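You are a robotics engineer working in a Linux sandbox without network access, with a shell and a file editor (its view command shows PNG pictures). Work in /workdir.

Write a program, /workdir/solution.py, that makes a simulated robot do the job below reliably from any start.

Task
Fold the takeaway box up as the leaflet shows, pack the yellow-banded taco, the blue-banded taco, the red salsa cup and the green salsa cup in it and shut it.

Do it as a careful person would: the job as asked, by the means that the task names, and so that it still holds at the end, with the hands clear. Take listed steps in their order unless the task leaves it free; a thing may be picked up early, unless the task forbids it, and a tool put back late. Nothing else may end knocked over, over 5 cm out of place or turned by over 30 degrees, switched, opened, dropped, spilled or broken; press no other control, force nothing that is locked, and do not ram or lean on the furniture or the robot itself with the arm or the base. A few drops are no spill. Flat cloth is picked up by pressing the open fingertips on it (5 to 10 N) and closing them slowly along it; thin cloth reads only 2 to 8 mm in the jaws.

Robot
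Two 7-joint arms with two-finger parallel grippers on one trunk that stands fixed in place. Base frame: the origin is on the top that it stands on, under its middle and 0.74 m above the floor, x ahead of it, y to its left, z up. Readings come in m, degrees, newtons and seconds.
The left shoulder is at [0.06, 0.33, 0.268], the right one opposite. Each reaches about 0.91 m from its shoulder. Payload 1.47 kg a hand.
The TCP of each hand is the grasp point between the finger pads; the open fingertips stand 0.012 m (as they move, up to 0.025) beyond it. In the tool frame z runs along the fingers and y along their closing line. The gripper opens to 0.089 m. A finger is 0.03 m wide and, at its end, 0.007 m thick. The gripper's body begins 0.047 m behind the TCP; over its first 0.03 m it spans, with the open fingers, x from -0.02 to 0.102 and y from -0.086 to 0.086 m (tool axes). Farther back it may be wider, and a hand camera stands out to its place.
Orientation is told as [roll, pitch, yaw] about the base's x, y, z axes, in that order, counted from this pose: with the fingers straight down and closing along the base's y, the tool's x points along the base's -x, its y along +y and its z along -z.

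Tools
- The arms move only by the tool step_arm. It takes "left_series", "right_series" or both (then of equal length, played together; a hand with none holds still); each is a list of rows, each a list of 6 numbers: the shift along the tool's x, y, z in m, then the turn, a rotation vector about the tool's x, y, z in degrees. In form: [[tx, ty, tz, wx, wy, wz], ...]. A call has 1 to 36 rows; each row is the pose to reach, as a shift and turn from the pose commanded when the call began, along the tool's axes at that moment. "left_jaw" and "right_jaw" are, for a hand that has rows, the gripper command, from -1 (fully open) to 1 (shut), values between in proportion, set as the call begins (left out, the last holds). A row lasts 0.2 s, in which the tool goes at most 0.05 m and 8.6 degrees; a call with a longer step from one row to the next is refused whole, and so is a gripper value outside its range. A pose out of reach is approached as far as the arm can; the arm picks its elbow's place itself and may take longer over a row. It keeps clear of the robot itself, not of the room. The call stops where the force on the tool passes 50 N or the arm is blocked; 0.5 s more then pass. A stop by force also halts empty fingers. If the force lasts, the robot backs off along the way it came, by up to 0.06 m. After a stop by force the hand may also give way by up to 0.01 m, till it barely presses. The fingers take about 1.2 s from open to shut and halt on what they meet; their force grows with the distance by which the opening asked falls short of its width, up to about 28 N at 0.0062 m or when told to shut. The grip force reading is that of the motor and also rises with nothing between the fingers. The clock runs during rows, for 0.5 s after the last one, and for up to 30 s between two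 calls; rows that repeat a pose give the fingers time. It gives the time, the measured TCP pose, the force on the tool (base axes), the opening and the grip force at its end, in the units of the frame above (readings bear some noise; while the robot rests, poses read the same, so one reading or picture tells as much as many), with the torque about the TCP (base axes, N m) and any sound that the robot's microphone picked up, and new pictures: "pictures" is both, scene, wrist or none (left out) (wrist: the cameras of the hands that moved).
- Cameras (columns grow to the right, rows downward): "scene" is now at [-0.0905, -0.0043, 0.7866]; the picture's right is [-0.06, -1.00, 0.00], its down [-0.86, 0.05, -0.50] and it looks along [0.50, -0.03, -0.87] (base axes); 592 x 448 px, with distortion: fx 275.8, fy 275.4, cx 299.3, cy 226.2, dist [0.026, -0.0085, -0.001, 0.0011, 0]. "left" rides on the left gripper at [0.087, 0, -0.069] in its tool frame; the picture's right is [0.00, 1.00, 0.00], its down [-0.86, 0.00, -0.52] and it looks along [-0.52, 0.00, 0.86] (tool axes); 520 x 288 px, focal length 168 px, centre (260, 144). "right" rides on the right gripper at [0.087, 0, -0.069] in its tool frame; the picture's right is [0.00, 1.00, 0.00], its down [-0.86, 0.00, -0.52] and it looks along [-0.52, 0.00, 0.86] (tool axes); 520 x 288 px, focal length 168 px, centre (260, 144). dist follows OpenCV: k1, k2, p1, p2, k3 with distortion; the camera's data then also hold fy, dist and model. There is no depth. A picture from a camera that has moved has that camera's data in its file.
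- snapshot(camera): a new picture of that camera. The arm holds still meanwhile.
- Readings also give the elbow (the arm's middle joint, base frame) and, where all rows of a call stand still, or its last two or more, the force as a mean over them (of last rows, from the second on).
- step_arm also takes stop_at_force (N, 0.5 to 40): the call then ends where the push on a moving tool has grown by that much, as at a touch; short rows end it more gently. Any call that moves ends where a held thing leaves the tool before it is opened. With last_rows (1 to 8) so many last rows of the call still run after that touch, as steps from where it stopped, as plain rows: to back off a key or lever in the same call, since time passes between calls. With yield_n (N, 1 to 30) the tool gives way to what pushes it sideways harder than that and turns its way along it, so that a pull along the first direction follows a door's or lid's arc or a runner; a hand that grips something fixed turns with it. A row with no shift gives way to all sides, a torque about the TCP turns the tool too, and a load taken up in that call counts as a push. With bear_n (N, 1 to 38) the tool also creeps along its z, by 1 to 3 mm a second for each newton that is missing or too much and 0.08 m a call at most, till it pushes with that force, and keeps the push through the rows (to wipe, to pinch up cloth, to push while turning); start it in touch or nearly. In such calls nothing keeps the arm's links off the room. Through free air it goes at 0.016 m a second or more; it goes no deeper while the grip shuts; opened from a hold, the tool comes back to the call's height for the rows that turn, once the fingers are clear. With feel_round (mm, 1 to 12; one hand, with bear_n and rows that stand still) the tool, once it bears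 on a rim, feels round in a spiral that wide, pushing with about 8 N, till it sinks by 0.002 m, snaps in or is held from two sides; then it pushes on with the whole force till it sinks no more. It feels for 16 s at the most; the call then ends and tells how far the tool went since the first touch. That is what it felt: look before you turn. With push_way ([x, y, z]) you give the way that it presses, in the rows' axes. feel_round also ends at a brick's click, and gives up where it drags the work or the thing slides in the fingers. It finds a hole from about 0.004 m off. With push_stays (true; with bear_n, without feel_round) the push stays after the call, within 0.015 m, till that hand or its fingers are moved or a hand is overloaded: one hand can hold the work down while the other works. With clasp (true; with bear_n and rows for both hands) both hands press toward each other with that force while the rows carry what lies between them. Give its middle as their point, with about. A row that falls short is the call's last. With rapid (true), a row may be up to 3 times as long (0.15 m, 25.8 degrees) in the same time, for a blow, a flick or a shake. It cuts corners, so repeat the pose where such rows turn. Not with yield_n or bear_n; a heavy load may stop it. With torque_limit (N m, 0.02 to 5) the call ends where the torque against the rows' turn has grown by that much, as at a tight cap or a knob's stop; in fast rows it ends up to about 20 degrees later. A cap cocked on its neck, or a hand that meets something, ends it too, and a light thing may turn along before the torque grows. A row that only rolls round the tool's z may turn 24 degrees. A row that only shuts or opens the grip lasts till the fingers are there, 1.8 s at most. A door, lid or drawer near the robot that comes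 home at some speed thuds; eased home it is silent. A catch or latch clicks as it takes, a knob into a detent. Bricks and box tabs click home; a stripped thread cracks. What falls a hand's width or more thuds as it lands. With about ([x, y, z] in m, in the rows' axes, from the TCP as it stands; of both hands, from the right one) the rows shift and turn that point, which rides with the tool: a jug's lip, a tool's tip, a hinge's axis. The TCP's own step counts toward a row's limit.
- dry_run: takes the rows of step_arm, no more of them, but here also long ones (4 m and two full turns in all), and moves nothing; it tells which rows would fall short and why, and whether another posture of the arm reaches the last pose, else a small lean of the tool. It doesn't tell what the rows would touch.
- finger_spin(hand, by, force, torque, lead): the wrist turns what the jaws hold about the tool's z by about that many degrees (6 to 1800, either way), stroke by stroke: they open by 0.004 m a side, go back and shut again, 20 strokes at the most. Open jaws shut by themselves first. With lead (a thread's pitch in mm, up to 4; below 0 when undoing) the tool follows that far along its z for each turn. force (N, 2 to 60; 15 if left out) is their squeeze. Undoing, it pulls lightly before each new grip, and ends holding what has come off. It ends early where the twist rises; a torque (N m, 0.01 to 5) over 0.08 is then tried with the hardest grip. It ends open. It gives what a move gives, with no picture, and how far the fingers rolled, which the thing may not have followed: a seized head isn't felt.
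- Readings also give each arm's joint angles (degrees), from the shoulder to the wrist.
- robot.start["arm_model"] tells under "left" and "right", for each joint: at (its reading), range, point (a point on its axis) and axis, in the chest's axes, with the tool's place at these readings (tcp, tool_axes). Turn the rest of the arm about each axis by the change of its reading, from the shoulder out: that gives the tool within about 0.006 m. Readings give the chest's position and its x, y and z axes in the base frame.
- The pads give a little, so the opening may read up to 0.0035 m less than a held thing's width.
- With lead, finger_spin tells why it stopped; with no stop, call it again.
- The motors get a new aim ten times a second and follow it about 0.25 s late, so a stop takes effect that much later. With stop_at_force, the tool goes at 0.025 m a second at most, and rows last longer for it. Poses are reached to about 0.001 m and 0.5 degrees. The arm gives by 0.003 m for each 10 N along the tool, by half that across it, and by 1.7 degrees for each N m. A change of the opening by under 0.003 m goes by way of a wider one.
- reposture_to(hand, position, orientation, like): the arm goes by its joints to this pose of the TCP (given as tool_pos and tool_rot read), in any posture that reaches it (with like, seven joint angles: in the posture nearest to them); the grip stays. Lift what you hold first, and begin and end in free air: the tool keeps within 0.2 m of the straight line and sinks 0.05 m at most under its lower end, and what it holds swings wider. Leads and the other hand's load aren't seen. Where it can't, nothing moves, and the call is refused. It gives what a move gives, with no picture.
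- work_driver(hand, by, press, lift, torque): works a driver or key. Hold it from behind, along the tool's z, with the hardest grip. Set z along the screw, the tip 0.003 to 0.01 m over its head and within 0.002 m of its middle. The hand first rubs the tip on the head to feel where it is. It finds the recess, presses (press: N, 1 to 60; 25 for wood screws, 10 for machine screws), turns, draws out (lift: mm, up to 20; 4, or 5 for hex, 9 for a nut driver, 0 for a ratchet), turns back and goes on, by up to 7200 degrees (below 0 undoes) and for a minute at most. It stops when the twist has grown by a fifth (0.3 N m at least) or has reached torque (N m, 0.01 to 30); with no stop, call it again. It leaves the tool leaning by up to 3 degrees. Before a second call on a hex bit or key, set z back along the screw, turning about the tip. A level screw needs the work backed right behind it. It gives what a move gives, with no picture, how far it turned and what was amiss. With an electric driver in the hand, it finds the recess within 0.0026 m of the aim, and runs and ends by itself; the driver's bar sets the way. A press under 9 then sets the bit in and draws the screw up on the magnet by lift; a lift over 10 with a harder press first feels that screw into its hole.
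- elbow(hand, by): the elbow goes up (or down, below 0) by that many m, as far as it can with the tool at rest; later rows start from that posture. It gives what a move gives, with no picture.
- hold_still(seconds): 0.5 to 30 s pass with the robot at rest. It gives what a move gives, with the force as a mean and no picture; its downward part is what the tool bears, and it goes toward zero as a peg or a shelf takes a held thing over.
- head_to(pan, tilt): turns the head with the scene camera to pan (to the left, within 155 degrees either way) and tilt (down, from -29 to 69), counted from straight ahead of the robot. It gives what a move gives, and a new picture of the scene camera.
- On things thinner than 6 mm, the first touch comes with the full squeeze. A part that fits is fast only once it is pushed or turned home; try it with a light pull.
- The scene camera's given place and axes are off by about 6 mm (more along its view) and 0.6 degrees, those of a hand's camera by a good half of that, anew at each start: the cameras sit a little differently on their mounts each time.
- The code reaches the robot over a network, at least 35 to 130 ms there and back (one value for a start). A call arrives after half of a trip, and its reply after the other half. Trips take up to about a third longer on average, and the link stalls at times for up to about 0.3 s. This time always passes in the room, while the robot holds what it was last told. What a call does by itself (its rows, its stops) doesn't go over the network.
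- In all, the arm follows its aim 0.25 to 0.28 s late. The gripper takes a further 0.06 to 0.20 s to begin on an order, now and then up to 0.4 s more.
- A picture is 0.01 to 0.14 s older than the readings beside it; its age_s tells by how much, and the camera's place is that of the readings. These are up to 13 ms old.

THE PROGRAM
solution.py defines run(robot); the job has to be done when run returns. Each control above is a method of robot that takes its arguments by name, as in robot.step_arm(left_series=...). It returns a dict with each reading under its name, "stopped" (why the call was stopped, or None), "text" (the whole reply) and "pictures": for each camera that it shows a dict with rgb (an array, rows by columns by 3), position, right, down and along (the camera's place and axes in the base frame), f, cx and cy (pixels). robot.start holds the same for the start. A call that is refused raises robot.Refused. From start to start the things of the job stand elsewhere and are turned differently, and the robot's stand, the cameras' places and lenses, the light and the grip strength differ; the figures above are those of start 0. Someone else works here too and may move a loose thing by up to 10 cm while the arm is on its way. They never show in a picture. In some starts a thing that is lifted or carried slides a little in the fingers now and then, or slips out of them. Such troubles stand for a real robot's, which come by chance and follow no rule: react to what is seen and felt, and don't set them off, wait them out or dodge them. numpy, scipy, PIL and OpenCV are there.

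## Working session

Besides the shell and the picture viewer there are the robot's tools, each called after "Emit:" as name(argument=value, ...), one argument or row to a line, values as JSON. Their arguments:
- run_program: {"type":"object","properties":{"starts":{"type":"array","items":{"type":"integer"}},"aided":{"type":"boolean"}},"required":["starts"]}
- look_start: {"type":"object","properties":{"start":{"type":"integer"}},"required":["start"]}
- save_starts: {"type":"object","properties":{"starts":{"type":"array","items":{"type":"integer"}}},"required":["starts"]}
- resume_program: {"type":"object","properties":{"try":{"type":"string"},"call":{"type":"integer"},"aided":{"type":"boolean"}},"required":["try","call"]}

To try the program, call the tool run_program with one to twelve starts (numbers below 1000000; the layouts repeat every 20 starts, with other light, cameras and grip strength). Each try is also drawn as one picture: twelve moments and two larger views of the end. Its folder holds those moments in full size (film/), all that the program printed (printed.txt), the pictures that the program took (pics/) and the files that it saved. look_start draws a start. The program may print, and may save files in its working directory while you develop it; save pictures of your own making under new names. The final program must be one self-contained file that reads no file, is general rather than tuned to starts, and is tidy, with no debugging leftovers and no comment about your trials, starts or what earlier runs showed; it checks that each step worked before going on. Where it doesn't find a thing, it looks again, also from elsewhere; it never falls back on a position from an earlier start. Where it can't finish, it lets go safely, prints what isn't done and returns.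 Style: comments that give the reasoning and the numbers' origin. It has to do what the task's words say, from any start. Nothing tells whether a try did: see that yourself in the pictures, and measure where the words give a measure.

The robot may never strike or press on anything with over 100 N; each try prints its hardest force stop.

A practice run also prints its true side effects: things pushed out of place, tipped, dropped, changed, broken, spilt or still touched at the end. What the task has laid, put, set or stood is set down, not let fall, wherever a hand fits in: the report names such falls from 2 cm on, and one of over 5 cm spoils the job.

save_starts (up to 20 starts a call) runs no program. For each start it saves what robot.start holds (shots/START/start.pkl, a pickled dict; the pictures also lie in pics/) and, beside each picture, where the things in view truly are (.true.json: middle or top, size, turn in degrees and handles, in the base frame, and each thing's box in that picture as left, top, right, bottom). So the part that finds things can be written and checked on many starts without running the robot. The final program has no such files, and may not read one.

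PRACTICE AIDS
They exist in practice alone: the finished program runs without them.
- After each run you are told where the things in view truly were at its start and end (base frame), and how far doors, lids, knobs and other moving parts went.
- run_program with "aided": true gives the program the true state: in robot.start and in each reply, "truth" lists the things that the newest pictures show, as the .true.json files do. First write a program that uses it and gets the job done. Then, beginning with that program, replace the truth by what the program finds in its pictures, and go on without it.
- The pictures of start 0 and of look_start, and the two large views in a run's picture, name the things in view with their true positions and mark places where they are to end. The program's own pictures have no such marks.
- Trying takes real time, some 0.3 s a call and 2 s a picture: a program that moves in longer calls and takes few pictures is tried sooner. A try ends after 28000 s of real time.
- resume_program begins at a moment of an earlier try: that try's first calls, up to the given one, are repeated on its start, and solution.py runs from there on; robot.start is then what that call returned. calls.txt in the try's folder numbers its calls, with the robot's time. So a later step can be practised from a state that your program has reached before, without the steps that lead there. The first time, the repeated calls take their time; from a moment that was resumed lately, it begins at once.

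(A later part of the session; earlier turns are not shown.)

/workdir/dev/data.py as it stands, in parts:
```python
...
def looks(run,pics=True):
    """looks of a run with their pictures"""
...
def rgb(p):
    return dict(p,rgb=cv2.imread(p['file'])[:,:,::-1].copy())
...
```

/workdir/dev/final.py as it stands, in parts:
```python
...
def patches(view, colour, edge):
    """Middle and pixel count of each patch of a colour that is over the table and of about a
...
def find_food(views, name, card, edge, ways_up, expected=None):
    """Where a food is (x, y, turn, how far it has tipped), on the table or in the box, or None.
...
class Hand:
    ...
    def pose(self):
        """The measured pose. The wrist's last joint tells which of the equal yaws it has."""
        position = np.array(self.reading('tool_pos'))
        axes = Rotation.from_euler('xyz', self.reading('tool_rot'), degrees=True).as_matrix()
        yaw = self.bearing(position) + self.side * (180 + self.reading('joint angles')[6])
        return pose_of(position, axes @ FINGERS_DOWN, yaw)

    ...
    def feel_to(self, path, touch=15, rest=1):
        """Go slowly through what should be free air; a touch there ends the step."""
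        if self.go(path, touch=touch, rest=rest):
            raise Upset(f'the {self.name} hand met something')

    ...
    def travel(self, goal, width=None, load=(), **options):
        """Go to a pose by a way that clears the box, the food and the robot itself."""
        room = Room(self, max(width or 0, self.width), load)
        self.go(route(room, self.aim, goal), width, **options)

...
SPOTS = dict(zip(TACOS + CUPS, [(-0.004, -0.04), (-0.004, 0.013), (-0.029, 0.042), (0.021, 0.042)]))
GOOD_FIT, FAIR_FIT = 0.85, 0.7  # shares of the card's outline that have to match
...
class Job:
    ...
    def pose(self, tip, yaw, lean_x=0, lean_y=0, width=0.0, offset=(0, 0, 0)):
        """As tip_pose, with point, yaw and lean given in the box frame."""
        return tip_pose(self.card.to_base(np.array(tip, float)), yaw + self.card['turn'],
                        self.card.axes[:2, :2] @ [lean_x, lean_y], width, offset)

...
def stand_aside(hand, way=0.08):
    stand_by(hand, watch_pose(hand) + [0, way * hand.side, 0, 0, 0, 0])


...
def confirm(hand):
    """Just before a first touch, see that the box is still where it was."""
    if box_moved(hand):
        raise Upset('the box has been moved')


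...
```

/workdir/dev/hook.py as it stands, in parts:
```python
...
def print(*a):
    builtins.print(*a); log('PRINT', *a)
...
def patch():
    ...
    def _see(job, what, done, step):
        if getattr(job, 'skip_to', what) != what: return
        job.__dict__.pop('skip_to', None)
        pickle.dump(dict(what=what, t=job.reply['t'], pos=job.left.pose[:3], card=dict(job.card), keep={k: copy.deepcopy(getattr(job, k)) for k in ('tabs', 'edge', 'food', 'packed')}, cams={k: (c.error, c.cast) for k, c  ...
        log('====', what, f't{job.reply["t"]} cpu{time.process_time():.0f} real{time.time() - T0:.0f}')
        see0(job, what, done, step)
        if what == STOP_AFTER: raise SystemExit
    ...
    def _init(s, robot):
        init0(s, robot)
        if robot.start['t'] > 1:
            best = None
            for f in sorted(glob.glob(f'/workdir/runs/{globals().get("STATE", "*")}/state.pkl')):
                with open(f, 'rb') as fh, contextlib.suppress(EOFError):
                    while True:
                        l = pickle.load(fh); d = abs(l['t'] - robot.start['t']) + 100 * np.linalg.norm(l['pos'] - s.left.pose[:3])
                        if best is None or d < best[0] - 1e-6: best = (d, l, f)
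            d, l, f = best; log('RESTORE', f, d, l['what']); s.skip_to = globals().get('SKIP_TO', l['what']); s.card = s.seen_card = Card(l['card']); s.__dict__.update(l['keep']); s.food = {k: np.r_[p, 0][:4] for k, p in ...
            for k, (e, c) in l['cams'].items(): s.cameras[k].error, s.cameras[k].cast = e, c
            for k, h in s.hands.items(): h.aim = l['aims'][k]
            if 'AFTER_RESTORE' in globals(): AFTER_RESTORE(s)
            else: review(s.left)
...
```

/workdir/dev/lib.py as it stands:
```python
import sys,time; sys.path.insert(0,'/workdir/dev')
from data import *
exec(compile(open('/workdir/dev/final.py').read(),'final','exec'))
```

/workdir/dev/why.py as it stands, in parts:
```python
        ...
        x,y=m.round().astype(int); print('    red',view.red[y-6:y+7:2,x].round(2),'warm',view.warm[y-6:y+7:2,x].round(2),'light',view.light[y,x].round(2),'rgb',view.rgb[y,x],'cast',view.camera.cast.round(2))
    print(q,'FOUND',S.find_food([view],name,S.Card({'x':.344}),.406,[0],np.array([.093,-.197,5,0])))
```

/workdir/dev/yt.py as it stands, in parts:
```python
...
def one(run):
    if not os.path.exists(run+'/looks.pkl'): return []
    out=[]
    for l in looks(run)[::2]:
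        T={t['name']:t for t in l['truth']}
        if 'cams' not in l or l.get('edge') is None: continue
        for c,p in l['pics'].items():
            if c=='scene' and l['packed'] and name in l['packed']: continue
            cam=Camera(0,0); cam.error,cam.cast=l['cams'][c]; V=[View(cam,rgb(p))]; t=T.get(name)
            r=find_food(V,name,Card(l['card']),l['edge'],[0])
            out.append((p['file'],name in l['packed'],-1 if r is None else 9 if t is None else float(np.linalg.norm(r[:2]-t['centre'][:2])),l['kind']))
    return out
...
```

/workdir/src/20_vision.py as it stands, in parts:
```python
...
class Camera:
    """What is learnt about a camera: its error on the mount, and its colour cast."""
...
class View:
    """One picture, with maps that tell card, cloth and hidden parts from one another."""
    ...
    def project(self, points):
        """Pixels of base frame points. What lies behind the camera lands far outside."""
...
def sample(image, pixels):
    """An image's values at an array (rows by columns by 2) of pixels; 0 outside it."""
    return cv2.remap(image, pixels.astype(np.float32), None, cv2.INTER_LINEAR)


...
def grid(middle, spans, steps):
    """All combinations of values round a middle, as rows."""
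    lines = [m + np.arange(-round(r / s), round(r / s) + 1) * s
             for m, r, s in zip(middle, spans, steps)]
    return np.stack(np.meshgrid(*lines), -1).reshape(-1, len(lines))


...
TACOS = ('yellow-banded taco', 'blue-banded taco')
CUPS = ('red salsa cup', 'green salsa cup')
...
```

View /tmp/a.png

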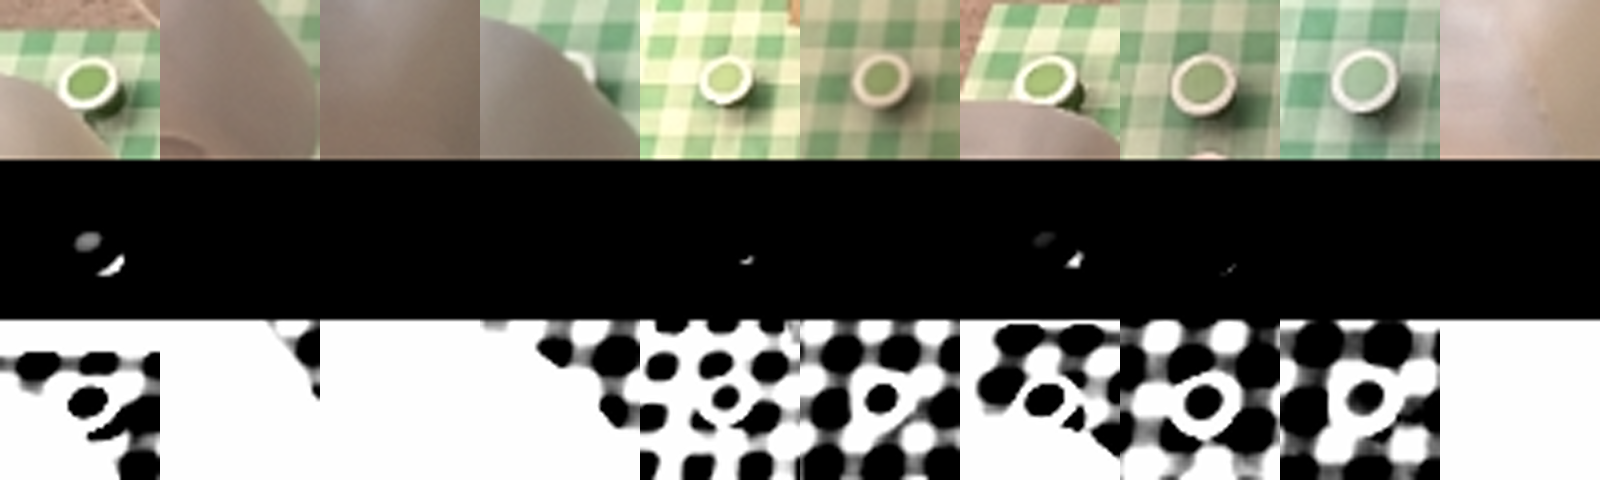

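```bash
cd /workdir; cat > /tmp/h.py <<'E'
import sys; sys.path.insert(0,'/workdir/dev')
from lib import *
rows={}
for run in sorted(glob.glob('/workdir/runs/*')):
    if not os.path.exists(run+'/looks.pkl') or run[14:17]<'06': continue
    try: L=looks(run)
    except Exception: continue
    S=[l for l in L if l['kind'].startswith('survey') and 'scene' in l['pics']]; R=[l for l in L if l['edge']]
    if len(S)<2 or not R: continue
    cam=Camera(0,0); cam.error,cam.cast=R[0]['cams']['scene']; P=grid((0.25,0,0),(0.1,0.8,0),(0.005,0.005,1)); ys=[]
    for l in S[:2]:
        V=View(cam,rgb(l['pics']['scene'])); ys+=list(P[sample(-V.red,V.project(P[None]))[0]>.08,1])
    fy=[t['centre'][1] for l in L for t in l['truth'] if t['name'] in TACOS+CUPS]
    rows.setdefault(int(run.split('start')[1])%20,[]).append((*np.percentile(ys,[.5,99.5]).round(2),round(min(fy),2),round(max(fy),2)))
for k in sorted(rows): print(k,*[f'{a:.2f},{b:.2f}[{c},{d}]' for a,b,c,d in rows[k]])
E
python3 /tmp/h.py 2>&1 | cut -c1-240
```

```text
0 -0.40,0.55[-0.28,0.34] -0.41,0.55[-0.28,0.39] -0.41,0.55[-0.28,0.34] -0.42,0.55[-0.28,0.34]
1 -0.41,0.55[-0.33,0.47] -0.41,0.55[-0.33,0.47]
2 -0.51,0.44[-0.38,0.23] -0.52,0.44[-0.38,0.23] -0.51,0.44[-0.38,0.23] -0.51,0.44[-0.42,0.23]
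3 -0.41,0.55[-0.34,0.38] -0.41,0.54[-0.34,0.38] -0.41,0.55[-0.34,0.38]
4 -0.42,0.55[-0.25,0.45] -0.41,0.55[-0.25,0.45] -0.42,0.54[-0.25,0.45]
5 -0.41,0.55[-0.25,0.48] -0.41,0.55[-0.38,0.48] -0.41,0.55[-0.38,0.48] -0.41,0.55[-0.38,0.48] -0.42,0.55[-0.38,0.48] -0.41,0.55[-0.25,0.48]
6 -0.56,0.39[-0.49,0.22] -0.56,0.39[-0.49,0.22] -0.56,0.39[-0.49,0.22] -0.56,0.39[-0.49,0.22] -0.56,0.40[-0.49,0.22] -0.56,0.40[-0.49,0.22]
7 -0.41,0.55[-0.31,0.38] -0.41,0.55[-0.31,0.38] -0.41,0.54[-0.31,0.38] -0.41,0.55[-0.31,0.38]
8 -0.41,0.55[-0.31,0.38] -0.42,0.55[-0.31,0.38] -0.42,0.54[-0.31,0.38] -0.41,0.55[-0.31,0.38]
9 -0.41,0.55[-0.34,0.41] -0.41,0.55[-0.34,0.41] -0.41,0.55[-0.34,0.41] -0.41,0.55[-0.34,0.41] -0.42,0.55[-0.34,0.41] -0.41,0.55[-0.34,0.41]
10 -0.41,0.54[-0.34,0.4] -0.41,0.54[-0.34,0.4] -0.41,0.55[-0.34,0.4] -0.41,0.55[-0.34,0.4] -0.41,0.55[-0.34,0.4] -0.41,0.55[-0.34,0.4]
11 -0.56,0.40[-0.48,0.27] -0.56,0.40[-0.48,0.21] -0.56,0.40[-0.48,0.21] -0.56,0.40[-0.48,0.24] -0.56,0.40[-0.48,0.29]
12 -0.41,0.54[-0.34,0.35] -0.41,0.55[-0.34,0.35] -0.41,0.55[-0.34,0.35] -0.41,0.55[-0.34,0.35]
13 -0.41,0.55[-0.26,0.33]
14 -0.41,0.55[-0.26,0.39] -0.41,0.55[-0.26,0.39]
15 -0.56,0.40[-0.5,0.26] -0.56,0.39[-0.5,0.26] -0.56,0.40[-0.5,0.26]
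16 -0.41,0.55[-0.32,0.45] -0.41,0.55[-0.32,0.45]
17 -0.42,0.55[-0.34,0.4] -0.42,0.55[-0.34,0.4] -0.41,0.55[-0.34,0.4] -0.41,0.55[-0.34,0.4]
18 -0.41,0.55[-0.25,0.45]
19 -0.51,0.44[-0.34,0.37] -0.52,0.44[-0.34,0.37] -0.51,0.44[-0.34,0.37]
```

```bash
cd /workdir; python3 - <<'E'
import sys; sys.path.insert(0,'dev'); from sub import sub
sub('20','''    return np.median(ends) if len(ends) > 20 else None
''','''    return np.median(ends) if len(ends) > 20 else None


def table_sides(views):
    """The least and the greatest y at which these views show the cloth's green squares."""
    table = grid((0.25, 0, 0), (0.1, 0.8, 0), (0.005, 0.005, 1))
    ys = [table[sample(view.red, view.project(table[None]))[0] < -0.08, 1] for view in views]
    return np.percentile(np.concatenate(ys), [0.5, 99.5])
''')
sub('20','''def patches(view, colour, edge):
    """Middle and pixel count of each patch of a colour that is over the table and of about a
    food's size: a band or a lid shows 2 to 12 square cm."""
''','''def patches(view, colour, table):
    """Middle and pixel count of each patch of a colour that is over the table (edge, right side,
    left side) and of about a food's size: a band or a lid shows 2 to 12 square cm."""
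''')
sub('20','''        on_table = -0.15 < point[0] < edge + 0.04 and abs(point[1]) < 0.65
''','''        on_table = -0.15 < point[0] < table[0] + 0.04 and table[1] < point[1] < table[2]
''')
sub('20','def find_food(views, name, card, edge, ways_up','def find_food(views, name, card, table, ways_up')
sub('20','patches(view, maps[0], edge)','patches(view, maps[0], table)')
sub('50','''        self.edge = None  # x of the table's far edge
''','''        self.edge = self.sides = None  # x of the table's far edge, and y of its two sides
''')
sub('50','self.card, self.edge, ways_up','self.card, (self.edge, *self.sides), ways_up')
sub('50','''        job.edge = edge
''','''        job.edge = edge
        job.sides = table_sides([view for view in views if view.camera is job.cameras['scene']])
''')
sub('50','''GOOD_FIT, FAIR_FIT''','''# How far to the right and left of that it may lie, as after a slip, and leave room for the rest.
LEEWAY = dict(zip(TACOS + CUPS, [(0.038, 0.014), (0.09, 0.022), (0.014, 0.018), (0.03, 0.018)]))
GOOD_FIT, FAIR_FIT''')
sub('50','''        off = spot - SPOTS[name]
        if name in TACOS:
            off[1] -= np.clip(off[1], -0.024, 0)  # it is to be slid that way in any case
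        if len(self.locked) == 2 and np.abs(off).max() < 0.014 and not askew:
''','''        (ahead, aside), (right, left) = spot - SPOTS[name], LEEWAY[name]
        if len(self.locked) == 2 and abs(ahead) < 0.014 and -right < aside < left and not askew:
''')
sub('70','''    hand, name = job.right, TACOS[1]

    def at(y, z):
        return job.pose([SPOTS[name][0], y, z], -180, 12)

    stand_aside(hand.other)
    hand.travel(at(0.053, 0.10), 0, rest=2)
    confirm(hand)
    hand.feel_to(at(0.053, 0.012), 6)
''','''    hand, name = job.right, max(TACOS, key=lambda name: job.packed[name][1])
    beyond = max(job.packed[name][1], SPOTS[TACOS[1]][1]) + 0.04

    def at(y, z):
        return job.pose([SPOTS[name][0], y, z], -180, 12)

    stand_aside(hand.other)
    hand.travel(at(beyond, 0.10), 0, rest=2)
    confirm(hand)
    hand.feel_to(at(beyond, 0.012), 6)
''')
sub('90','''            yield ('make room for the cups', lambda: job.packed[TACOS[1]][1] < -0.008,
                   partial(push_tacos, job))
''','''            yield ('make room for the cups', lambda: all(job.packed[t][1] < -0.008 for t in TACOS),
                   partial(push_tacos, job))
''')
E
sed -i "s/for k in ('tabs', 'edge', 'food', 'packed')/for k in ('tabs', 'edge', 'sides', 'food', 'packed')/; s/s.__dict__.update(l\['keep'\]);/s.sides = (-.6, .6); s.__dict__.update(l['keep']);/" dev/hook.py
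sed -i "s/l\['edge'\],\[0\]/(l['edge'],-.6,.6),[0]/g" dev/yt.py dev/tt.py; sed -i "s/{'x':.344}),.406,/{'x':.344}),(.406,-.6,.6),/" dev/why.py; grep -n "edge" dev/ft.py
python3 dev/build.py final; cp solution.py dev/final.py; awk 'length>100' solution.py; grep -nE "truth|pickle|open\(|hook|Spy" solution.py; python3 dev/why.py 099_start1000 yel 385 393 406 | grep -v red | cut -c1-200
```

```text
11:        if l['edge'] is None or not l['kind'].startswith(('review','_sight','look_for')): continue
22:            r=find_food(V,name,Card(l['card']),l['edge'],FOOD_MODELS[name] if ANY else [0],exp); n+=1
2070 lines
385 px 200 at [224. 150.] ray z -0.497 pt [ 0.014 -0.173  0.027] area cm2 3.5 place [ 0.012 -0.17   3.   ] scores [0.54 0.74]
385 FOUND [ 0.01221027 -0.16953464  3.          0.        ]
393 px 137 at [365. 337.] ray z -0.969 pt [ 0.013 -0.166  0.027] area cm2 7.3 place [ 0.013 -0.169  2.   ] scores [0.56 0.88]
393 FOUND [ 0.01270905 -0.16928036  2.          0.        ]
406 px 53 at [263. 188.] ray z -0.594 pt [ 0.014 -0.172  0.027] area cm2 4.3 place [ 0.014 -0.169  5.   ] scores [0.44 0.64]
406 FOUND [ 0.01371407 -0.16885948  5.          0.        ]
```

Emit:
run_program(
  starts=[1000,1012,1013,1014,1015,1016,1017,1018,1019,1020,1021,1022],
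  aided=false,
)

```text
start 1000: the program ran to its end; ended at 1196 s after 566 calls; force stops 0; side effects: none; picture: runs/100_start1000/film.png
truly, at the start (base frame, m): takeaway box middle [0.277, 0.038, 0.002], turned 80.0 degrees; yellow-banded taco middle [0.093, -0.197, 0.014], turned 5.0 degrees; takeaway box inside top [0.273, 0.039, 0.003], turned 80.0 degrees; blue-banded taco middle [0.212, -0.279, 0.014], turned 111.0 degrees; red salsa cup middle [0.233, 0.344, 0.015], turned 48.0 degrees; green salsa cup middle [0.306, 0.318, 0.015], turned -81.0 degrees; takeaway box left front ear middle [0.345, -0.099, 0.002], turned to -0.0 degrees (shut 90.0, open 0.0); takeaway box front wall middle [0.368, 0.022, 0.002], turned to 0.0 degrees (shut 90.0, open 0.0); takeaway box left outer wall middle [0.254, -0.087, 0.002], turned to 0.0 degrees (shut 90.0, open 0.0); takeaway box left wall top middle [0.248, -0.119, 0.002], turned to 0.0 degrees (shut 90.0, open 0.0); takeaway box left inner wall middle [0.243, -0.15, 0.002], turned to 0.0 degrees (shut 90.0, open 0.0); takeaway box right inner wall middle [0.31, 0.227, 0.002], turned to 0.0 degrees (shut 90.0, open 0.0); takeaway box right front ear middle [0.389, 0.144, 0.002], turned to -0.0 degrees (shut 90.0, open 0.0); takeaway box right wall top middle [0.305, 0.196, 0.002], turned to 0.0 degrees (shut 90.0, open 0.0); takeaway box right outer wall middle [0.299, 0.164, 0.002], turned to 0.0 degrees (shut 90.0, open 0.0); takeaway box left back ear middle [0.164, -0.067, 0.002], turned to 0.0 degrees (shut 90.0, open 0.0)
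truly, at the end (base frame, m): takeaway box right wall top middle [0.329, 0.095, 0.06], turned to 86.2 degrees (shut 90.0, open 0.0); takeaway box left wall top middle [0.328, -0.096, 0.06], turned to 88.4 degrees (shut 90.0, open 0.0); takeaway box left lid wing middle [0.329, -0.086, 0.036], turned to 93.9 degrees (shut 90.0, open 0.0); takeaway box right lid wing middle [0.33, 0.085, 0.036], turned to 95.1 degrees (shut 90.0, open 0.0); takeaway box left outer wall middle [0.328, -0.099, 0.031], turned to 89.5 degrees (shut 90.0, open 0.0); takeaway box right outer wall middle [0.329, 0.098, 0.031], turned to 89.5 degrees (shut 90.0, open 0.0); takeaway box right inner wall middle [0.329, 0.091, 0.031], turned to 93.1 degrees (shut 90.0, open 0.0); takeaway box left inner wall middle [0.328, -0.092, 0.031], turned to 90.9 degrees (shut 90.0, open 0.0); takeaway box lid middle [0.328, 0.0, 0.058], turned to 90.4 degrees (shut 90.0, open 0.0); takeaway box front wall middle [0.393, -0.001, 0.03], turned to 89.0 degrees (shut 90.0, open 0.0); takeaway box back wall middle [0.265, 0.0, 0.031], turned to 91.3 degrees (shut 90.0, open 0.0)
truly, parts that move: takeaway box left front ear turns from 90 (shut) to 0 (open) degrees: -0 at the start, -53.2 to 151.7 on the way, 89.6 at the end; takeaway box front wall turns from 90 (shut) to 0 (open) degrees: 0 at the start, 0 to 153.1 on the way, 89 at the end; takeaway box left outer wall turns from 90 (shut) to 0 (open) degrees: 0 at the start, 0 to 90.4 on the way, 89.5 at the end; takeaway box left wall top turns from 90 (shut) to 0 (open) degrees: 0 at the start, 0 to 98.1 on the way, 88.4 at the end; takeaway box left inner wall turns from 90 (shut) to 0 (open) degrees: 0 at the start, 0 to 109.5 on the way, 90.9 at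 the end; takeaway box right inner wall turns from 90 (shut) to 0 (open) degrees: 0 at the start, 0 to 109.2 on the way, 93.1 at the end; takeaway box right front ear turns from 90 (shut) to 0 (open) degrees: -0 at the start, -53.2 to 148.2 on the way, 89.6 at the end; takeaway box right wall top turns from 90 (shut) to 0 (open) degrees: 0 at the start, 0 to 98.5 on the way, 86.2 at the end
The box is folded, packed and shut.

start 1012: the program ran to its end; ended at 1146 s after 557 calls; force stops 0; side effects: none; picture: runs/100_start1012/film.png
truly, at the start (base frame, m): takeaway box middle [0.235, 0.066, 0.002], turned 106.0 degrees; yellow-banded taco middle [0.319, -0.336, 0.014], turned -53.0 degrees; takeaway box inside top [0.231, 0.065, 0.003], turned 106.0 degrees; blue-banded taco middle [0.158, -0.267, 0.014], turned 101.0 degrees; red salsa cup middle [0.341, 0.288, 0.015], turned -14.0 degrees; green salsa cup middle [0.27, 0.352, 0.015], turned 97.0 degrees; takeaway box left inner wall middle [0.286, -0.118, 0.002], turned to 0.0 degrees (shut 90.0, open 0.0); takeaway box left wall top middle [0.278, -0.088, 0.002], turned to 0.0 degrees (shut 90.0, open 0.0); takeaway box left front ear middle [0.356, -0.028, 0.002], turned to -0.0 degrees (shut 90.0, open 0.0); takeaway box left outer wall middle [0.269, -0.056, 0.002], turned to 0.0 degrees (shut 90.0, open 0.0); takeaway box right front ear middle [0.29, 0.21, 0.002], turned to -0.0 degrees (shut 90.0, open 0.0); takeaway box front wall middle [0.324, 0.091, 0.002], turned to 0.0 degrees (shut 90.0, open 0.0); takeaway box left back ear middle [0.18, -0.077, 0.002], turned to 0.0 degrees (shut 90.0, open 0.0); takeaway box right outer wall middle [0.2, 0.189, 0.002],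 turned to 0.0 degrees (shut 90.0, open 0.0); takeaway box right wall top middle [0.192, 0.22, 0.002], turned to 0.0 degrees (shut 90.0, open 0.0); takeaway box right inner wall middle [0.183, 0.251, 0.002], turned to 0.0 degrees (shut 90.0, open 0.0)
truly, at the end (base frame, m): takeaway box right wall top middle [0.326, 0.094, 0.06], turned to 88.4 degrees (shut 90.0, open 0.0); takeaway box left wall top middle [0.321, -0.096, 0.06], turned to 83.5 degrees (shut 90.0, open 0.0); takeaway box right outer wall middle [0.326, 0.098, 0.031], turned to 89.5 degrees (shut 90.0, open 0.0); takeaway box right lid wing middle [0.326, 0.084, 0.036], turned to 95.6 degrees (shut 90.0, open 0.0); takeaway box left outer wall middle [0.321, -0.099, 0.031], turned to 89.6 degrees (shut 90.0, open 0.0); takeaway box left inner wall middle [0.322, -0.092, 0.032], turned to 95.7 degrees (shut 90.0, open 0.0); takeaway box right inner wall middle [0.326, 0.09, 0.031], turned to 90.9 degrees (shut 90.0, open 0.0); takeaway box lid middle [0.323, -0.001, 0.057], turned to 90.8 degrees (shut 90.0, open 0.0); takeaway box front wall middle [0.388, -0.002, 0.03], turned to 89.0 degrees (shut 90.0, open 0.0); takeaway box back wall middle [0.26, 0.001, 0.031], turned to 91.3 degrees (shut 90.0, open 0.0)
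truly, parts that move: takeaway box left inner wall turns from 90 (shut) to 0 (open) degrees: 0 at the start, 0 to 110.6 on the way, 95.7 at the end; takeaway box left wall top turns from 90 (shut) to 0 (open) degrees: 0 at the start, 0 to 98.4 on the way, 83.5 at the end; takeaway box left front ear turns from 90 (shut) to 0 (open) degrees: -0 at the start, -51.5 to 151.6 on the way, 89.6 at the end; takeaway box left outer wall turns from 90 (shut) to 0 (open) degrees: 0 at the start, 0 to 90.3 on the way, 89.6 at the end; takeaway box right front ear turns from 90 (shut) to 0 (open) degrees: -0 at the start, -51.5 to 149.5 on the way, 89.6 at the end; takeaway box front wall turns from 90 (shut) to 0 (open) degrees: 0 at the start, 0 to 152.7 on the way, 89 at the end; takeaway box left back ear turns from 90 (shut) to 0 (open) degrees: 0 at the start, -27.8 to 145.5 on the way, 89.5 at the end; takeaway box right outer wall turns from 90 (shut) to 0 (open) degrees: 0 at the start, -0.1 to 90.4 on the way, 89.5 at the end
The box is folded, packed and shut.

start 1013: the program ran to its end; ended at 1133 s after 529 calls; force stops 0; side effects: none; picture: runs/100_start1013/film.png
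truly, at the start (base frame, m): takeaway box middle [0.248, 0.02, 0.002], turned 87.0 degrees; yellow-banded taco middle [0.28, -0.264, 0.014], turned 170.0 degrees; takeaway box inside top [0.244, 0.02, 0.003], turned 87.0 degrees; blue-banded taco middle [0.095, -0.182, 0.014], turned 42.0 degrees; red salsa cup middle [0.234, 0.329, 0.015], turned -84.0 degrees; green salsa cup middle [0.302, 0.304, 0.015], turned -5.0 degrees; takeaway box left front ear middle [0.332, -0.108, 0.002], turned to -0.0 degrees (shut 90.0, open 0.0); takeaway box right front ear middle [0.346, 0.138, 0.002], turned to -0.0 degrees (shut 90.0, open 0.0); takeaway box front wall middle [0.34, 0.015, 0.002], turned to 0.0 degrees (shut 90.0, open 0.0); takeaway box right inner wall middle [0.259, 0.212, 0.002], turned to 0.0 degrees (shut 90.0, open 0.0); takeaway box right wall top middle [0.257, 0.18, 0.002], turned to 0.0 degrees (shut 90.0, open 0.0); takeaway box left outer wall middle [0.241, -0.107, 0.002], turned to 0.0 degrees (shut 90.0, open 0.0); takeaway box left wall top middle [0.239, -0.139, 0.002], turned to 0.0 degrees (shut 90.0, open 0.0); takeaway box left inner wall middle [0.237, -0.171, 0.002], turned to 0.0 degrees (shut 90.0, open 0.0); takeaway box right outer wall middle [0.255, 0.147, 0.002], turned to 0.0 degrees (shut 90.0, open 0.0); takeaway box left back ear middle [0.149, -0.098, 0.002], turned to 0.0 degrees (shut 90.0, open 0.0)
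truly, at the end (base frame, m): takeaway box right wall top middle [0.324, 0.097, 0.06], turned to 87.7 degrees (shut 90.0, open 0.0); takeaway box left wall top middle [0.32, -0.093, 0.06], turned to 82.7 degrees (shut 90.0, open 0.0); takeaway box right outer wall middle [0.324, 0.101, 0.031], turned to 89.5 degrees (shut 90.0, open 0.0); takeaway box right lid wing middle [0.325, 0.087, 0.036], turned to 96.0 degrees (shut 90.0, open 0.0); takeaway box right inner wall middle [0.324, 0.093, 0.031], turned to 91.6 degrees (shut 90.0, open 0.0); takeaway box left outer wall middle [0.32, -0.096, 0.031], turned to 89.6 degrees (shut 90.0, open 0.0); takeaway box left inner wall middle [0.32, -0.089, 0.032], turned to 96.6 degrees (shut 90.0, open 0.0); takeaway box lid middle [0.322, 0.002, 0.057], turned to 90.8 degrees (shut 90.0, open 0.0); takeaway box front wall middle [0.387, 0.001, 0.03], turned to 89.1 degrees (shut 90.0, open 0.0); takeaway box back wall middle [0.259, 0.003, 0.031], turned to 91.3 degrees (shut 90.0, open 0.0)
truly, parts that move: takeaway box left front ear turns from 90 (shut) to 0 (open) degrees: -0 at the start, -61.6 to 150.4 on the way, 89.6 at the end; takeaway box right front ear turns from 90 (shut) to 0 (open) degrees: -0 at the start, -61.6 to 155.2 on the way, 89.6 at the end; takeaway box front wall turns from 90 (shut) to 0 (open) degrees: 0 at the start, 0 to 155.7 on the way, 89.1 at the end; takeaway box right inner wall turns from 90 (shut) to 0 (open) degrees: 0 at the start, 0 to 109.9 on the way, 91.6 at the end; takeaway box right wall top turns from 90 (shut) to 0 (open) degrees: 0 at the start, 0 to 98.2 on the way, 87.7 at the end; takeaway box left outer wall turns from 90 (shut) to 0 (open) degrees: 0 at the start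, 0 to 90.3 on the way, 89.6 at the end; takeaway box left wall top turns from 90 (shut) to 0 (open) degrees: 0 at the start, 0 to 98.1 on the way, 82.7 at the end; takeaway box left inner wall turns from 90 (shut) to 0 (open) degrees: 0 at the start, 0 to 100.1 on the way, 96.6 at the end
The box is folded, packed and shut.

start 1014: the program ran to its end; ended at 1105 s after 529 calls; force stops 0; side effects: none; picture: runs/100_start1014/film.png
truly, at the start (base frame, m): takeaway box middle [0.243, 0.103, 0.002], turned 77.0 degrees; yellow-banded taco middle [0.276, -0.258, 0.014], turned -8.0 degrees; takeaway box inside top [0.239, 0.104, 0.003], turned 77.0 degrees; blue-banded taco middle [0.108, -0.184, 0.014], turned -12.0 degrees; red salsa cup middle [0.276, 0.387, 0.015], turned 95.0 degrees; green salsa cup middle [0.381, 0.282, 0.015], turned -160.0 degrees; takeaway box left front ear middle [0.304, -0.038, 0.002], turned to -0.0 degrees (shut 90.0, open 0.0); takeaway box front wall middle [0.333, 0.082, 0.002], turned to 0.0 degrees (shut 90.0, open 0.0); takeaway box right front ear middle [0.36, 0.202, 0.002], turned to -0.0 degrees (shut 90.0, open 0.0); takeaway box right inner wall middle [0.287, 0.29, 0.002], turned to 0.0 degrees (shut 90.0, open 0.0); takeaway box right wall top middle [0.279, 0.259, 0.002], turned to 0.0 degrees (shut 90.0, open 0.0); takeaway box left outer wall middle [0.214, -0.021, 0.002], turned to 0.0 degrees (shut 90.0, open 0.0); takeaway box right outer wall middle [0.272, 0.227, 0.002], turned to 0.0 degrees (shut 90.0, open 0.0); takeaway box left wall top middle [0.206, -0.052, 0.002], turned to 0.0 degrees (shut 90.0, open 0.0); takeaway box left inner wall middle [0.199, -0.083, 0.002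], turned to 0.0 degrees (shut 90.0, open 0.0); takeaway box right back ear middle [0.182, 0.244, 0.002], turned to 0.0 degrees (shut 90.0, open 0.0)
truly, at the end (base frame, m): takeaway box right wall top middle [0.326, 0.096, 0.06], turned to 86.5 degrees (shut 90.0, open 0.0); takeaway box left wall top middle [0.321, -0.094, 0.06], turned to 81.7 degrees (shut 90.0, open 0.0); takeaway box right outer wall middle [0.326, 0.099, 0.031], turned to 89.5 degrees (shut 90.0, open 0.0); takeaway box left outer wall middle [0.321, -0.097, 0.031], turned to 89.6 degrees (shut 90.0, open 0.0); takeaway box right lid wing middle [0.326, 0.085, 0.036], turned to 96.5 degrees (shut 90.0, open 0.0); takeaway box left inner wall middle [0.321, -0.09, 0.032], turned to 97.5 degrees (shut 90.0, open 0.0); takeaway box right inner wall middle [0.326, 0.092, 0.031], turned to 92.7 degrees (shut 90.0, open 0.0); takeaway box lid middle [0.323, 0.001, 0.057], turned to 90.8 degrees (shut 90.0, open 0.0); takeaway box front wall middle [0.388, -0.001, 0.03], turned to 89.0 degrees (shut 90.0, open 0.0); takeaway box back wall middle [0.26, 0.003, 0.031], turned to 91.3 degrees (shut 90.0, open 0.0)
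truly, parts that move: takeaway box left front ear turns from 90 (shut) to 0 (open) degrees: -0 at the start, -54.6 to 150.8 on the way, 89.6 at the end; takeaway box front wall turns from 90 (shut) to 0 (open) degrees: 0 at the start, 0 to 153.6 on the way, 89 at the end; takeaway box right front ear turns from 90 (shut) to 0 (open) degrees: -0 at the start, -54.6 to 149.9 on the way, 89.6 at the end; takeaway box right inner wall turns from 90 (shut) to 0 (open) degrees: 0 at the start, 0 to 109.1 on the way, 92.7 at the end; takeaway box right wall top turns from 90 (shut) to 0 (open) degrees: 0 at the start, 0 to 98.2 on the way, 86.5 at the end; takeaway box left outer wall turns from 90 (shut) to 0 (open) degrees: 0 at the start, 0 to 90.1 on the way, 89.6 at the end; takeaway box right outer wall turns from 90 (shut) to 0 (open) degrees: 0 at the start, -0.1 to 90.4 on the way, 89.5 at the end; takeaway box left wall top turns from 90 (shut) to 0 (open) degrees: 0 at the start, 0 to 98.5 on the way, 81.7 at the end
The box is folded, packed and shut.

start 1015: the program ran to its end; ended at 1149 s after 562 calls; force stops 0; side effects: none; picture: runs/100_start1015/film.png
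truly, at the start (base frame, m): takeaway box middle [0.2, -0.049, 0.002], turned 82.0 degrees; yellow-banded taco middle [0.205, -0.375, 0.014], turned -159.0 degrees; takeaway box inside top [0.196, -0.049, 0.003], turned 82.0 degrees; blue-banded taco middle [0.168, -0.497, 0.014], turned 57.0 degrees; red salsa cup middle [0.025, 0.221, 0.015], turned -139.0 degrees; green salsa cup middle [0.247, 0.258, 0.015], turned 175.0 degrees; takeaway box front wall middle [0.292, -0.062, 0.002], turned to 0.0 degrees (shut 90.0, open 0.0); takeaway box right front ear middle [0.308, 0.061, 0.002], turned to -0.0 degrees (shut 90.0, open 0.0); takeaway box left front ear middle [0.275, -0.184, 0.002], turned to -0.0 degrees (shut 90.0, open 0.0); takeaway box right outer wall middle [0.217, 0.077, 0.002], turned to 0.0 degrees (shut 90.0, open 0.0); takeaway box right wall top middle [0.222, 0.109, 0.002], turned to 0.0 degrees (shut 90.0, open 0.0); takeaway box right inner wall middle [0.226, 0.141, 0.002], turned to 0.0 degrees (shut 90.0, open 0.0); takeaway box left outer wall middle [0.183, -0.175, 0.002], turned to 0.0 degrees (shut 90.0, open 0.0); takeaway box left wall top middle [0.179, -0.208, 0.002], turned to 0.0 degrees (shut 90.0, open 0.0); takeaway box back wall middle [0.108, -0.037, 0.002], turned to -0.0 degrees (shut 90.0, open 0.0); takeaway box right back ear middle [0.126, 0.086, 0.002], turned to 0.0 degrees (shut 90.0, open 0.0)
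truly, at the end (base frame, m): takeaway box left wall top middle [0.282, -0.099, 0.06], turned to 85.4 degrees (shut 90.0, open 0.0); takeaway box right wall top middle [0.279, 0.091, 0.06], turned to 81.8 degrees (shut 90.0, open 0.0); takeaway box left outer wall middle [0.282, -0.103, 0.031], turned to 89.5 degrees (shut 90.0, open 0.0); takeaway box left inner wall middle [0.281, -0.095, 0.032], turned to 93.8 degrees (shut 90.0, open 0.0); takeaway box right outer wall middle [0.279, 0.094, 0.031], turned to 89.6 degrees (shut 90.0, open 0.0); takeaway box right inner wall middle [0.279, 0.087, 0.032], turned to 97.4 degrees (shut 90.0, open 0.0); takeaway box lid middle [0.28, -0.004, 0.057], turned to 90.8 degrees (shut 90.0, open 0.0); takeaway box front wall middle [0.345, -0.003, 0.03], turned to 89.1 degrees (shut 90.0, open 0.0); takeaway box back wall middle [0.217, -0.005, 0.031], turned to 91.3 degrees (shut 90.0, open 0.0)
truly, parts that move: takeaway box front wall turns from 90 (shut) to 0 (open) degrees: 0 at the start, 0 to 152.9 on the way, 89.1 at the end; takeaway box right front ear turns from 90 (shut) to 0 (open) degrees: -0 at the start, -52.2 to 147 on the way, 89.6 at the end; takeaway box left front ear turns from 90 (shut) to 0 (open) degrees: -0 at the start, -52.2 to 151 on the way, 89.6 at the end; takeaway box right outer wall turns from 90 (shut) to 0 (open) degrees: 0 at the start, 0 to 90.4 on the way, 89.6 at the end; takeaway box right wall top turns from 90 (shut) to 0 (open) degrees: 0 at the start, 0 to 97.8 on the way, 81.8 at the end; takeaway box right inner wall turns from 90 (shut) to 0 (open) degrees: 0 at the start, -1 to 110.2 on the way, 97.4 at the end; takeaway box left outer wall turns from 90 (shut) to 0 (open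) degrees: 0 at the start, -0.1 to 90.4 on the way, 89.5 at the end; takeaway box left wall top turns from 90 (shut) to 0 (open) degrees: 0 at the start, 0 to 98.1 on the way, 85.4 at the end
The box is folded, packed and shut.

start 1016: the program ran to its end; ended at 1156 s after 573 calls; force stops 0; side effects: none; picture: runs/100_start1016/film.png
truly, at the start (base frame, m): takeaway box middle [0.25, 0.114, 0.002], turned 85.0 degrees; yellow-banded taco middle [0.079, -0.167, 0.014], turned -168.0 degrees; takeaway box inside top [0.246, 0.115, 0.003], turned 85.0 degrees; blue-banded taco middle [0.235, -0.32, 0.014], turned -82.0 degrees; red salsa cup middle [0.338, 0.375, 0.015], turned -73.0 degrees; takeaway box front wall middle [0.342, 0.106, 0.002], turned to 0.0 degrees (shut 90.0, open 0.0); takeaway box left front ear middle [0.33, -0.017, 0.002], turned to -0.0 degrees (shut 90.0, open 0.0); takeaway box right front ear middle [0.352, 0.229, 0.002], turned to -0.0 degrees (shut 90.0, open 0.0); takeaway box left outer wall middle [0.239, -0.013, 0.002], turned to 0.0 degrees (shut 90.0, open 0.0); takeaway box left wall top middle [0.236, -0.045, 0.002], turned to 0.0 degrees (shut 90.0, open 0.0); takeaway box left inner wall middle [0.233, -0.077, 0.002], turned to 0.0 degrees (shut 90.0, open 0.0); takeaway box right inner wall middle [0.267, 0.305, 0.002], turned to 0.0 degrees (shut 90.0, open 0.0); takeaway box right outer wall middle [0.261, 0.241, 0.002], turned to 0.0 degrees (shut 90.0, open 0.0); takeaway box right wall top middle [0.264, 0.274, 0.002], turned to 0.0 degrees (shut 90.0, open 0.0); takeaway box left back ear middle [0.148, -0.001, 0.002], turned to 0.0 degrees (shut 90.0, open 0.0); takeaway box back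 wall middle [0.157, 0.123, 0.002], turned to -0.0 degrees (shut 90.0, open 0.0)
truly, at the end (base frame, m): takeaway box left wall top middle [0.325, -0.1, 0.06], turned to 87.0 degrees (shut 90.0, open 0.0); takeaway box right wall top middle [0.324, 0.09, 0.06], turned to 83.1 degrees (shut 90.0, open 0.0); takeaway box left lid wing middle [0.326, -0.091, 0.036], turned to 93.4 degrees (shut 90.0, open 0.0); takeaway box left outer wall middle [0.325, -0.104, 0.031], turned to 89.5 degrees (shut 90.0, open 0.0); takeaway box right outer wall middle [0.324, 0.093, 0.031], turned to 89.6 degrees (shut 90.0, open 0.0); takeaway box left inner wall middle [0.325, -0.097, 0.031], turned to 92.3 degrees (shut 90.0, open 0.0); takeaway box right inner wall middle [0.324, 0.086, 0.032], turned to 96.1 degrees (shut 90.0, open 0.0); takeaway box lid middle [0.324, -0.005, 0.057], turned to 90.6 degrees (shut 90.0, open 0.0); takeaway box front wall middle [0.389, -0.005, 0.03], turned to 89.0 degrees (shut 90.0, open 0.0); takeaway box back wall middle [0.261, -0.006, 0.031], turned to 91.3 degrees (shut 90.0, open 0.0)
truly, parts that move: takeaway box front wall turns from 90 (shut) to 0 (open) degrees: 0 at the start, 0 to 151.9 on the way, 89 at the end; takeaway box left front ear turns from 90 (shut) to 0 (open) degrees: -0 at the start, -48.7 to 150.1 on the way, 89.6 at the end; takeaway box right front ear turns from 90 (shut) to 0 (open) degrees: -0 at the start, -48.7 to 150.7 on the way, 89.6 at the end; takeaway box left outer wall turns from 90 (shut) to 0 (open) degrees: 0 at the start, 0 to 90.4 on the way, 89.5 at the end; takeaway box left wall top turns from 90 (shut) to 0 (open) degrees: 0 at the start, 0 to 98.1 on the way, 87 at the end; takeaway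 box left inner wall turns from 90 (shut) to 0 (open) degrees: 0 at the start, 0 to 108.5 on the way, 92.3 at the end; takeaway box right inner wall turns from 90 (shut) to 0 (open) degrees: 0 at the start, 0 to 108.8 on the way, 96.1 at the end; takeaway box right outer wall turns from 90 (shut) to 0 (open) degrees: 0 at the start, -0.1 to 90.3 on the way, 89.6 at the end
While trying to pack the green salsa cup: stopped in row 14 (left hand): the held thing left the tool; the commanded pose is now the measured one.
The box is folded, packed and shut.

start 1017: the program ran to its end; ended at 1088 s after 531 calls; force stops 0; side effects: none; picture: runs/100_start1017/film.png
truly, at the start (base frame, m): takeaway box middle [0.251, 0.046, 0.002], turned 106.0 degrees; yellow-banded taco middle [0.274, -0.207, 0.014], turned -153.0 degrees; takeaway box inside top [0.247, 0.045, 0.003], turned 106.0 degrees; blue-banded taco middle [0.325, -0.338, 0.014], turned -36.0 degrees; takeaway box left front ear middle [0.374, -0.047, 0.002], turned to -0.0 degrees (shut 90.0, open 0.0); takeaway box left inner wall middle [0.305, -0.138, 0.002], turned to 0.0 degrees (shut 90.0, open 0.0); takeaway box left wall top middle [0.296, -0.108, 0.002], turned to 0.0 degrees (shut 90.0, open 0.0); takeaway box left outer wall middle [0.287, -0.077, 0.002], turned to 0.0 degrees (shut 90.0, open 0.0); takeaway box front wall middle [0.34, 0.072, 0.002], turned to 0.0 degrees (shut 90.0, open 0.0); takeaway box right front ear middle [0.305, 0.19, 0.002], turned to -0.0 degrees (shut 90.0, open 0.0); takeaway box left back ear middle [0.198, -0.099, 0.002], turned to 0.0 degrees (shut 90.0, open 0.0); takeaway box right inner wall middle [0.197, 0.23, 0.002],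 turned to 0.0 degrees (shut 90.0, open 0.0); takeaway box right wall top middle [0.206, 0.199, 0.002], turned to 0.0 degrees (shut 90.0, open 0.0); takeaway box back wall middle [0.162, 0.02, 0.002], turned to -0.0 degrees (shut 90.0, open 0.0); takeaway box right outer wall middle [0.215, 0.168, 0.002], turned to 0.0 degrees (shut 90.0, open 0.0); takeaway box left lid wing middle [0.103, -0.111, 0.002], turned to 0.0 degrees (shut 90.0, open 0.0)
truly, at the end (base frame, m): takeaway box left wall top middle [0.327, -0.078, 0.06], turned to 84.1 degrees (shut 90.0, open 0.0); takeaway box right wall top middle [0.325, 0.113, 0.06], turned to 81.1 degrees (shut 90.0, open 0.0); takeaway box left outer wall middle [0.327, -0.081, 0.031], turned to 89.5 degrees (shut 90.0, open 0.0); takeaway box right outer wall middle [0.325, 0.116, 0.031], turned to 89.6 degrees (shut 90.0, open 0.0); takeaway box right inner wall middle [0.325, 0.109, 0.032], turned to 98.2 degrees (shut 90.0, open 0.0); takeaway box left inner wall middle [0.327, -0.074, 0.032], turned to 95.1 degrees (shut 90.0, open 0.0); takeaway box lid middle [0.326, 0.018, 0.057], turned to 90.8 degrees (shut 90.0, open 0.0); takeaway box front wall middle [0.391, 0.018, 0.03], turned to 89.1 degrees (shut 90.0, open 0.0); takeaway box back wall middle [0.263, 0.017, 0.031], turned to 91.3 degrees (shut 90.0, open 0.0)
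truly, parts that move: takeaway box left front ear turns from 90 (shut) to 0 (open) degrees: -0 at the start, -57.6 to 151.4 on the way, 89.6 at the end; takeaway box left inner wall turns from 90 (shut) to 0 (open) degrees: 0 at the start, 0 to 108.9 on the way, 95.1 at the end; takeaway box left wall top turns from 90 (shut) to 0 (open) degrees: 0 at the start, 0 to 98.1 on the way, 84.1 at the end; takeaway box left outer wall turns from 90 (shut) to 0 (open) degrees: 0 at the start, 0 to 90.4 on the way, 89.5 at the end; takeaway box front wall turns from 90 (shut) to 0 (open) degrees: 0 at the start, 0 to 154.4 on the way, 89.1 at the end; takeaway box right front ear turns from 90 (shut) to 0 (open) degrees: -0 at the start, -57.6 to 149.7 on the way, 89.6 at the end; takeaway box left back ear turns from 90 (shut) to 0 (open) degrees: 0 at the start, -26.5 to 141.9 on the way, 89.5 at the end; takeaway box right inner wall turns from 90 (shut) to 0 (open) degrees: 0 at the start, 0 to 108.5 on the way, 98.2 at the end
The box is folded, packed and shut.

start 1018: the program ran to its end; ended at 1167 s after 551 calls; force stops 0; side effects: none; picture: runs/100_start1018/film.png
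truly, at the start (base frame, m): takeaway box middle [0.251, 0.105, 0.002], turned 89.0 degrees; yellow-banded taco middle [0.309, -0.213, 0.014], turned -87.0 degrees; takeaway box inside top [0.247, 0.105, 0.003], turned 89.0 degrees; blue-banded taco middle [0.225, -0.248, 0.014], turned 106.0 degrees; red salsa cup middle [0.261, 0.39, 0.015], turned -143.0 degrees; green salsa cup middle [0.165, 0.451, 0.015], turned -120.0 degrees; takeaway box left front ear middle [0.341, -0.019, 0.002], turned to -0.0 degrees (shut 90.0, open 0.0); takeaway box front wall middle [0.344, 0.104, 0.002], turned to 0.0 degrees (shut 90.0, open 0.0); takeaway box left outer wall middle [0.249, -0.022, 0.002], turned to 0.0 degrees (shut 90.0, open 0.0); takeaway box left wall top middle [0.249, -0.054, 0.002], turned to 0.0 degrees (shut 90.0, open 0.0); takeaway box left inner wall middle [0.249, -0.086, 0.002], turned to 0.0 degrees (shut 90.0, open 0.0); takeaway box right front ear middle [0.344, 0.228, 0.002], turned to -0.0 degrees (shut 90.0, open 0.0); takeaway box right outer wall middle [0.252, 0.233, 0.002], turned to 0.0 degrees (shut 90.0, open 0.0); takeaway box left back ear middle [0.158, -0.017, 0.002], turned to 0.0 degrees (shut 90.0, open 0.0); takeaway box back wall middle [0.158, 0.107, 0.002], turned to -0.0 degrees (shut 90.0, open 0.0); takeaway box right wall top middle [0.253, 0.265, 0.002], turned to 0.0 degrees (shut 90.0, open 0.0)
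truly, at the end (base frame, m): takeaway box right wall top middle [0.328, 0.136, 0.06], turned to 85.9 degrees (shut 90.0, open 0.0); takeaway box left wall top middle [0.324, -0.055, 0.06], turned to 84.2 degrees (shut 90.0, open 0.0); takeaway box right lid wing middle [0.328, 0.126, 0.036], turned to 94.5 degrees (shut 90.0, open 0.0); takeaway box right outer wall middle [0.328, 0.139, 0.031], turned to 89.5 degrees (shut 90.0, open 0.0); takeaway box right inner wall middle [0.328, 0.132, 0.031], turned to 93.3 degrees (shut 90.0, open 0.0); takeaway box left outer wall middle [0.324, -0.058, 0.031], turned to 89.5 degrees (shut 90.0, open 0.0); takeaway box left inner wall middle [0.324, -0.051, 0.032], turned to 95.1 degrees (shut 90.0, open 0.0); takeaway box lid middle [0.326, 0.04, 0.057], turned to 90.8 degrees (shut 90.0, open 0.0); takeaway box front wall middle [0.39, 0.039, 0.03], turned to 89.0 degrees (shut 90.0, open 0.0); takeaway box back wall middle [0.263, 0.042, 0.031], turned to 91.3 degrees (shut 90.0, open 0.0)
truly, parts that move: takeaway box left front ear turns from 90 (shut) to 0 (open) degrees: -0 at the start, -47.3 to 151.3 on the way, 89.6 at the end; takeaway box front wall turns from 90 (shut) to 0 (open) degrees: 0 at the start, 0 to 151.5 on the way, 89 at the end; takeaway box left outer wall turns from 90 (shut) to 0 (open) degrees: 0 at the start, 0 to 90.4 on the way, 89.5 at the end; takeaway box left wall top turns from 90 (shut) to 0 (open) degrees: 0 at the start, 0 to 98.1 on the way, 84.2 at the end; takeaway box left inner wall turns from 90 (shut) to 0 (open) degrees: 0 at the start, 0 to 109.2 on the way, 95.1 at the end; takeaway box right front ear turns from 90 (shut) to 0 (open) degrees: -0 at the start, -47.3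 to 147.6 on the way, 89.6 at the end; takeaway box right outer wall turns from 90 (shut) to 0 (open) degrees: 0 at the start, -0.1 to 90 on the way, 89.5 at the end; takeaway box left back ear turns from 90 (shut) to 0 (open) degrees: 0 at the start, -24.2 to 144.7 on the way, 89.5 at the end
The box is folded, packed and shut.

start 1019: the program ran to its end; ended at 1087 s after 531 calls; force stops 0; side effects: none; picture: runs/100_start1019/film.png
truly, at the start (base frame, m): takeaway box middle [0.209, -0.059, 0.002], turned 123.0 degrees; yellow-banded taco middle [0.221, -0.339, 0.014], turned 117.0 degrees; takeaway box inside top [0.205, -0.061, 0.003], turned 123.0 degrees; blue-banded taco middle [0.318, -0.328, 0.014], turned -92.0 degrees; red salsa cup middle [0.244, 0.24, 0.015], turned 18.0 degrees; green salsa cup middle [0.213, 0.369, 0.015], turned -107.0 degrees; takeaway box front wall middle [0.287, -0.009, 0.002], turned to 0.0 degrees (shut 90.0, open 0.0); takeaway box right front ear middle [0.219, 0.095, 0.002], turned to -0.0 degrees (shut 90.0, open 0.0); takeaway box left inner wall middle [0.312, -0.22, 0.002], turned to 0.0 degrees (shut 90.0, open 0.0); takeaway box left front ear middle [0.353, -0.113, 0.002], turned to -0.0 degrees (shut 90.0, open 0.0); takeaway box left wall top middle [0.295, -0.193, 0.002], turned to 0.0 degrees (shut 90.0, open 0.0); takeaway box right outer wall middle [0.14, 0.049, 0.002], turned to 0.0 degrees (shut 90.0, open 0.0); takeaway box right wall top middle [0.122, 0.076, 0.002], turned to 0.0 degrees (shut 90.0, open 0.0); takeaway box left outer wall middle [0.277, -0.166, 0.002], turned to 0.0 degrees (shut 90.0, open 0.0); takeaway box right inner wall middle [0.105, 0.103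, 0.002], turned to 0.0 degrees (shut 90.0, open 0.0); takeaway box left back ear middle [0.198, -0.212, 0.002], turned to 0.0 degrees (shut 90.0, open 0.0)
truly, at the end (base frame, m): takeaway box right wall top middle [0.322, 0.097, 0.06], turned to 82.9 degrees (shut 90.0, open 0.0); takeaway box left wall top middle [0.324, -0.093, 0.06], turned to 87.9 degrees (shut 90.0, open 0.0); takeaway box right outer wall middle [0.322, 0.1, 0.031], turned to 89.6 degrees (shut 90.0, open 0.0); takeaway box right inner wall middle [0.322, 0.093, 0.032], turned to 96.4 degrees (shut 90.0, open 0.0); takeaway box left lid wing middle [0.325, -0.084, 0.036], turned to 93.9 degrees (shut 90.0, open 0.0); takeaway box left outer wall middle [0.324, -0.097, 0.031], turned to 89.5 degrees (shut 90.0, open 0.0); takeaway box left inner wall middle [0.324, -0.089, 0.031], turned to 91.4 degrees (shut 90.0, open 0.0); takeaway box lid middle [0.323, 0.002, 0.057], turned to 90.8 degrees (shut 90.0, open 0.0); takeaway box front wall middle [0.388, 0.002, 0.03], turned to 89.0 degrees (shut 90.0, open 0.0); takeaway box back wall middle [0.26, 0.001, 0.031], turned to 91.3 degrees (shut 90.0, open 0.0)
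truly, parts that move: takeaway box front wall turns from 90 (shut) to 0 (open) degrees: 0 at the start, 0 to 157.2 on the way, 89 at the end; takeaway box right front ear turns from 90 (shut) to 0 (open) degrees: -0 at the start, -66.6 to 149.1 on the way, 89.6 at the end; takeaway box left inner wall turns from 90 (shut) to 0 (open) degrees: 0 at the start, 0 to 109.2 on the way, 91.4 at the end; takeaway box left front ear turns from 90 (shut) to 0 (open) degrees: -0 at the start, -66.6 to 150.3 on the way, 89.6 at the end; takeaway box left wall top turns from 90 (shut) to 0 (open) degrees: 0 at the start, 0 to 98 on the way, 87.9 at the end; takeaway box right outer wall turns from 90 (shut) to 0 (open) degrees: 0 at the start, -0.1 to 90.3 on the way, 89.6 at the end; takeaway box right wall top turns from 90 (shut) to 0 (open) degrees: 0 at the start, 0 to 98.3 on the way, 82.9 at the end; takeaway box left outer wall turns from 90 (shut) to 0 (open) degrees: 0 at the start, 0 to 90.5 on the way, 89.5 at the end
The box is folded, packed and shut.

start 1020: the program ran to its end; ended at 1195 s after 567 calls; force stops 0; side effects: none; picture: runs/100_start1020/film.png
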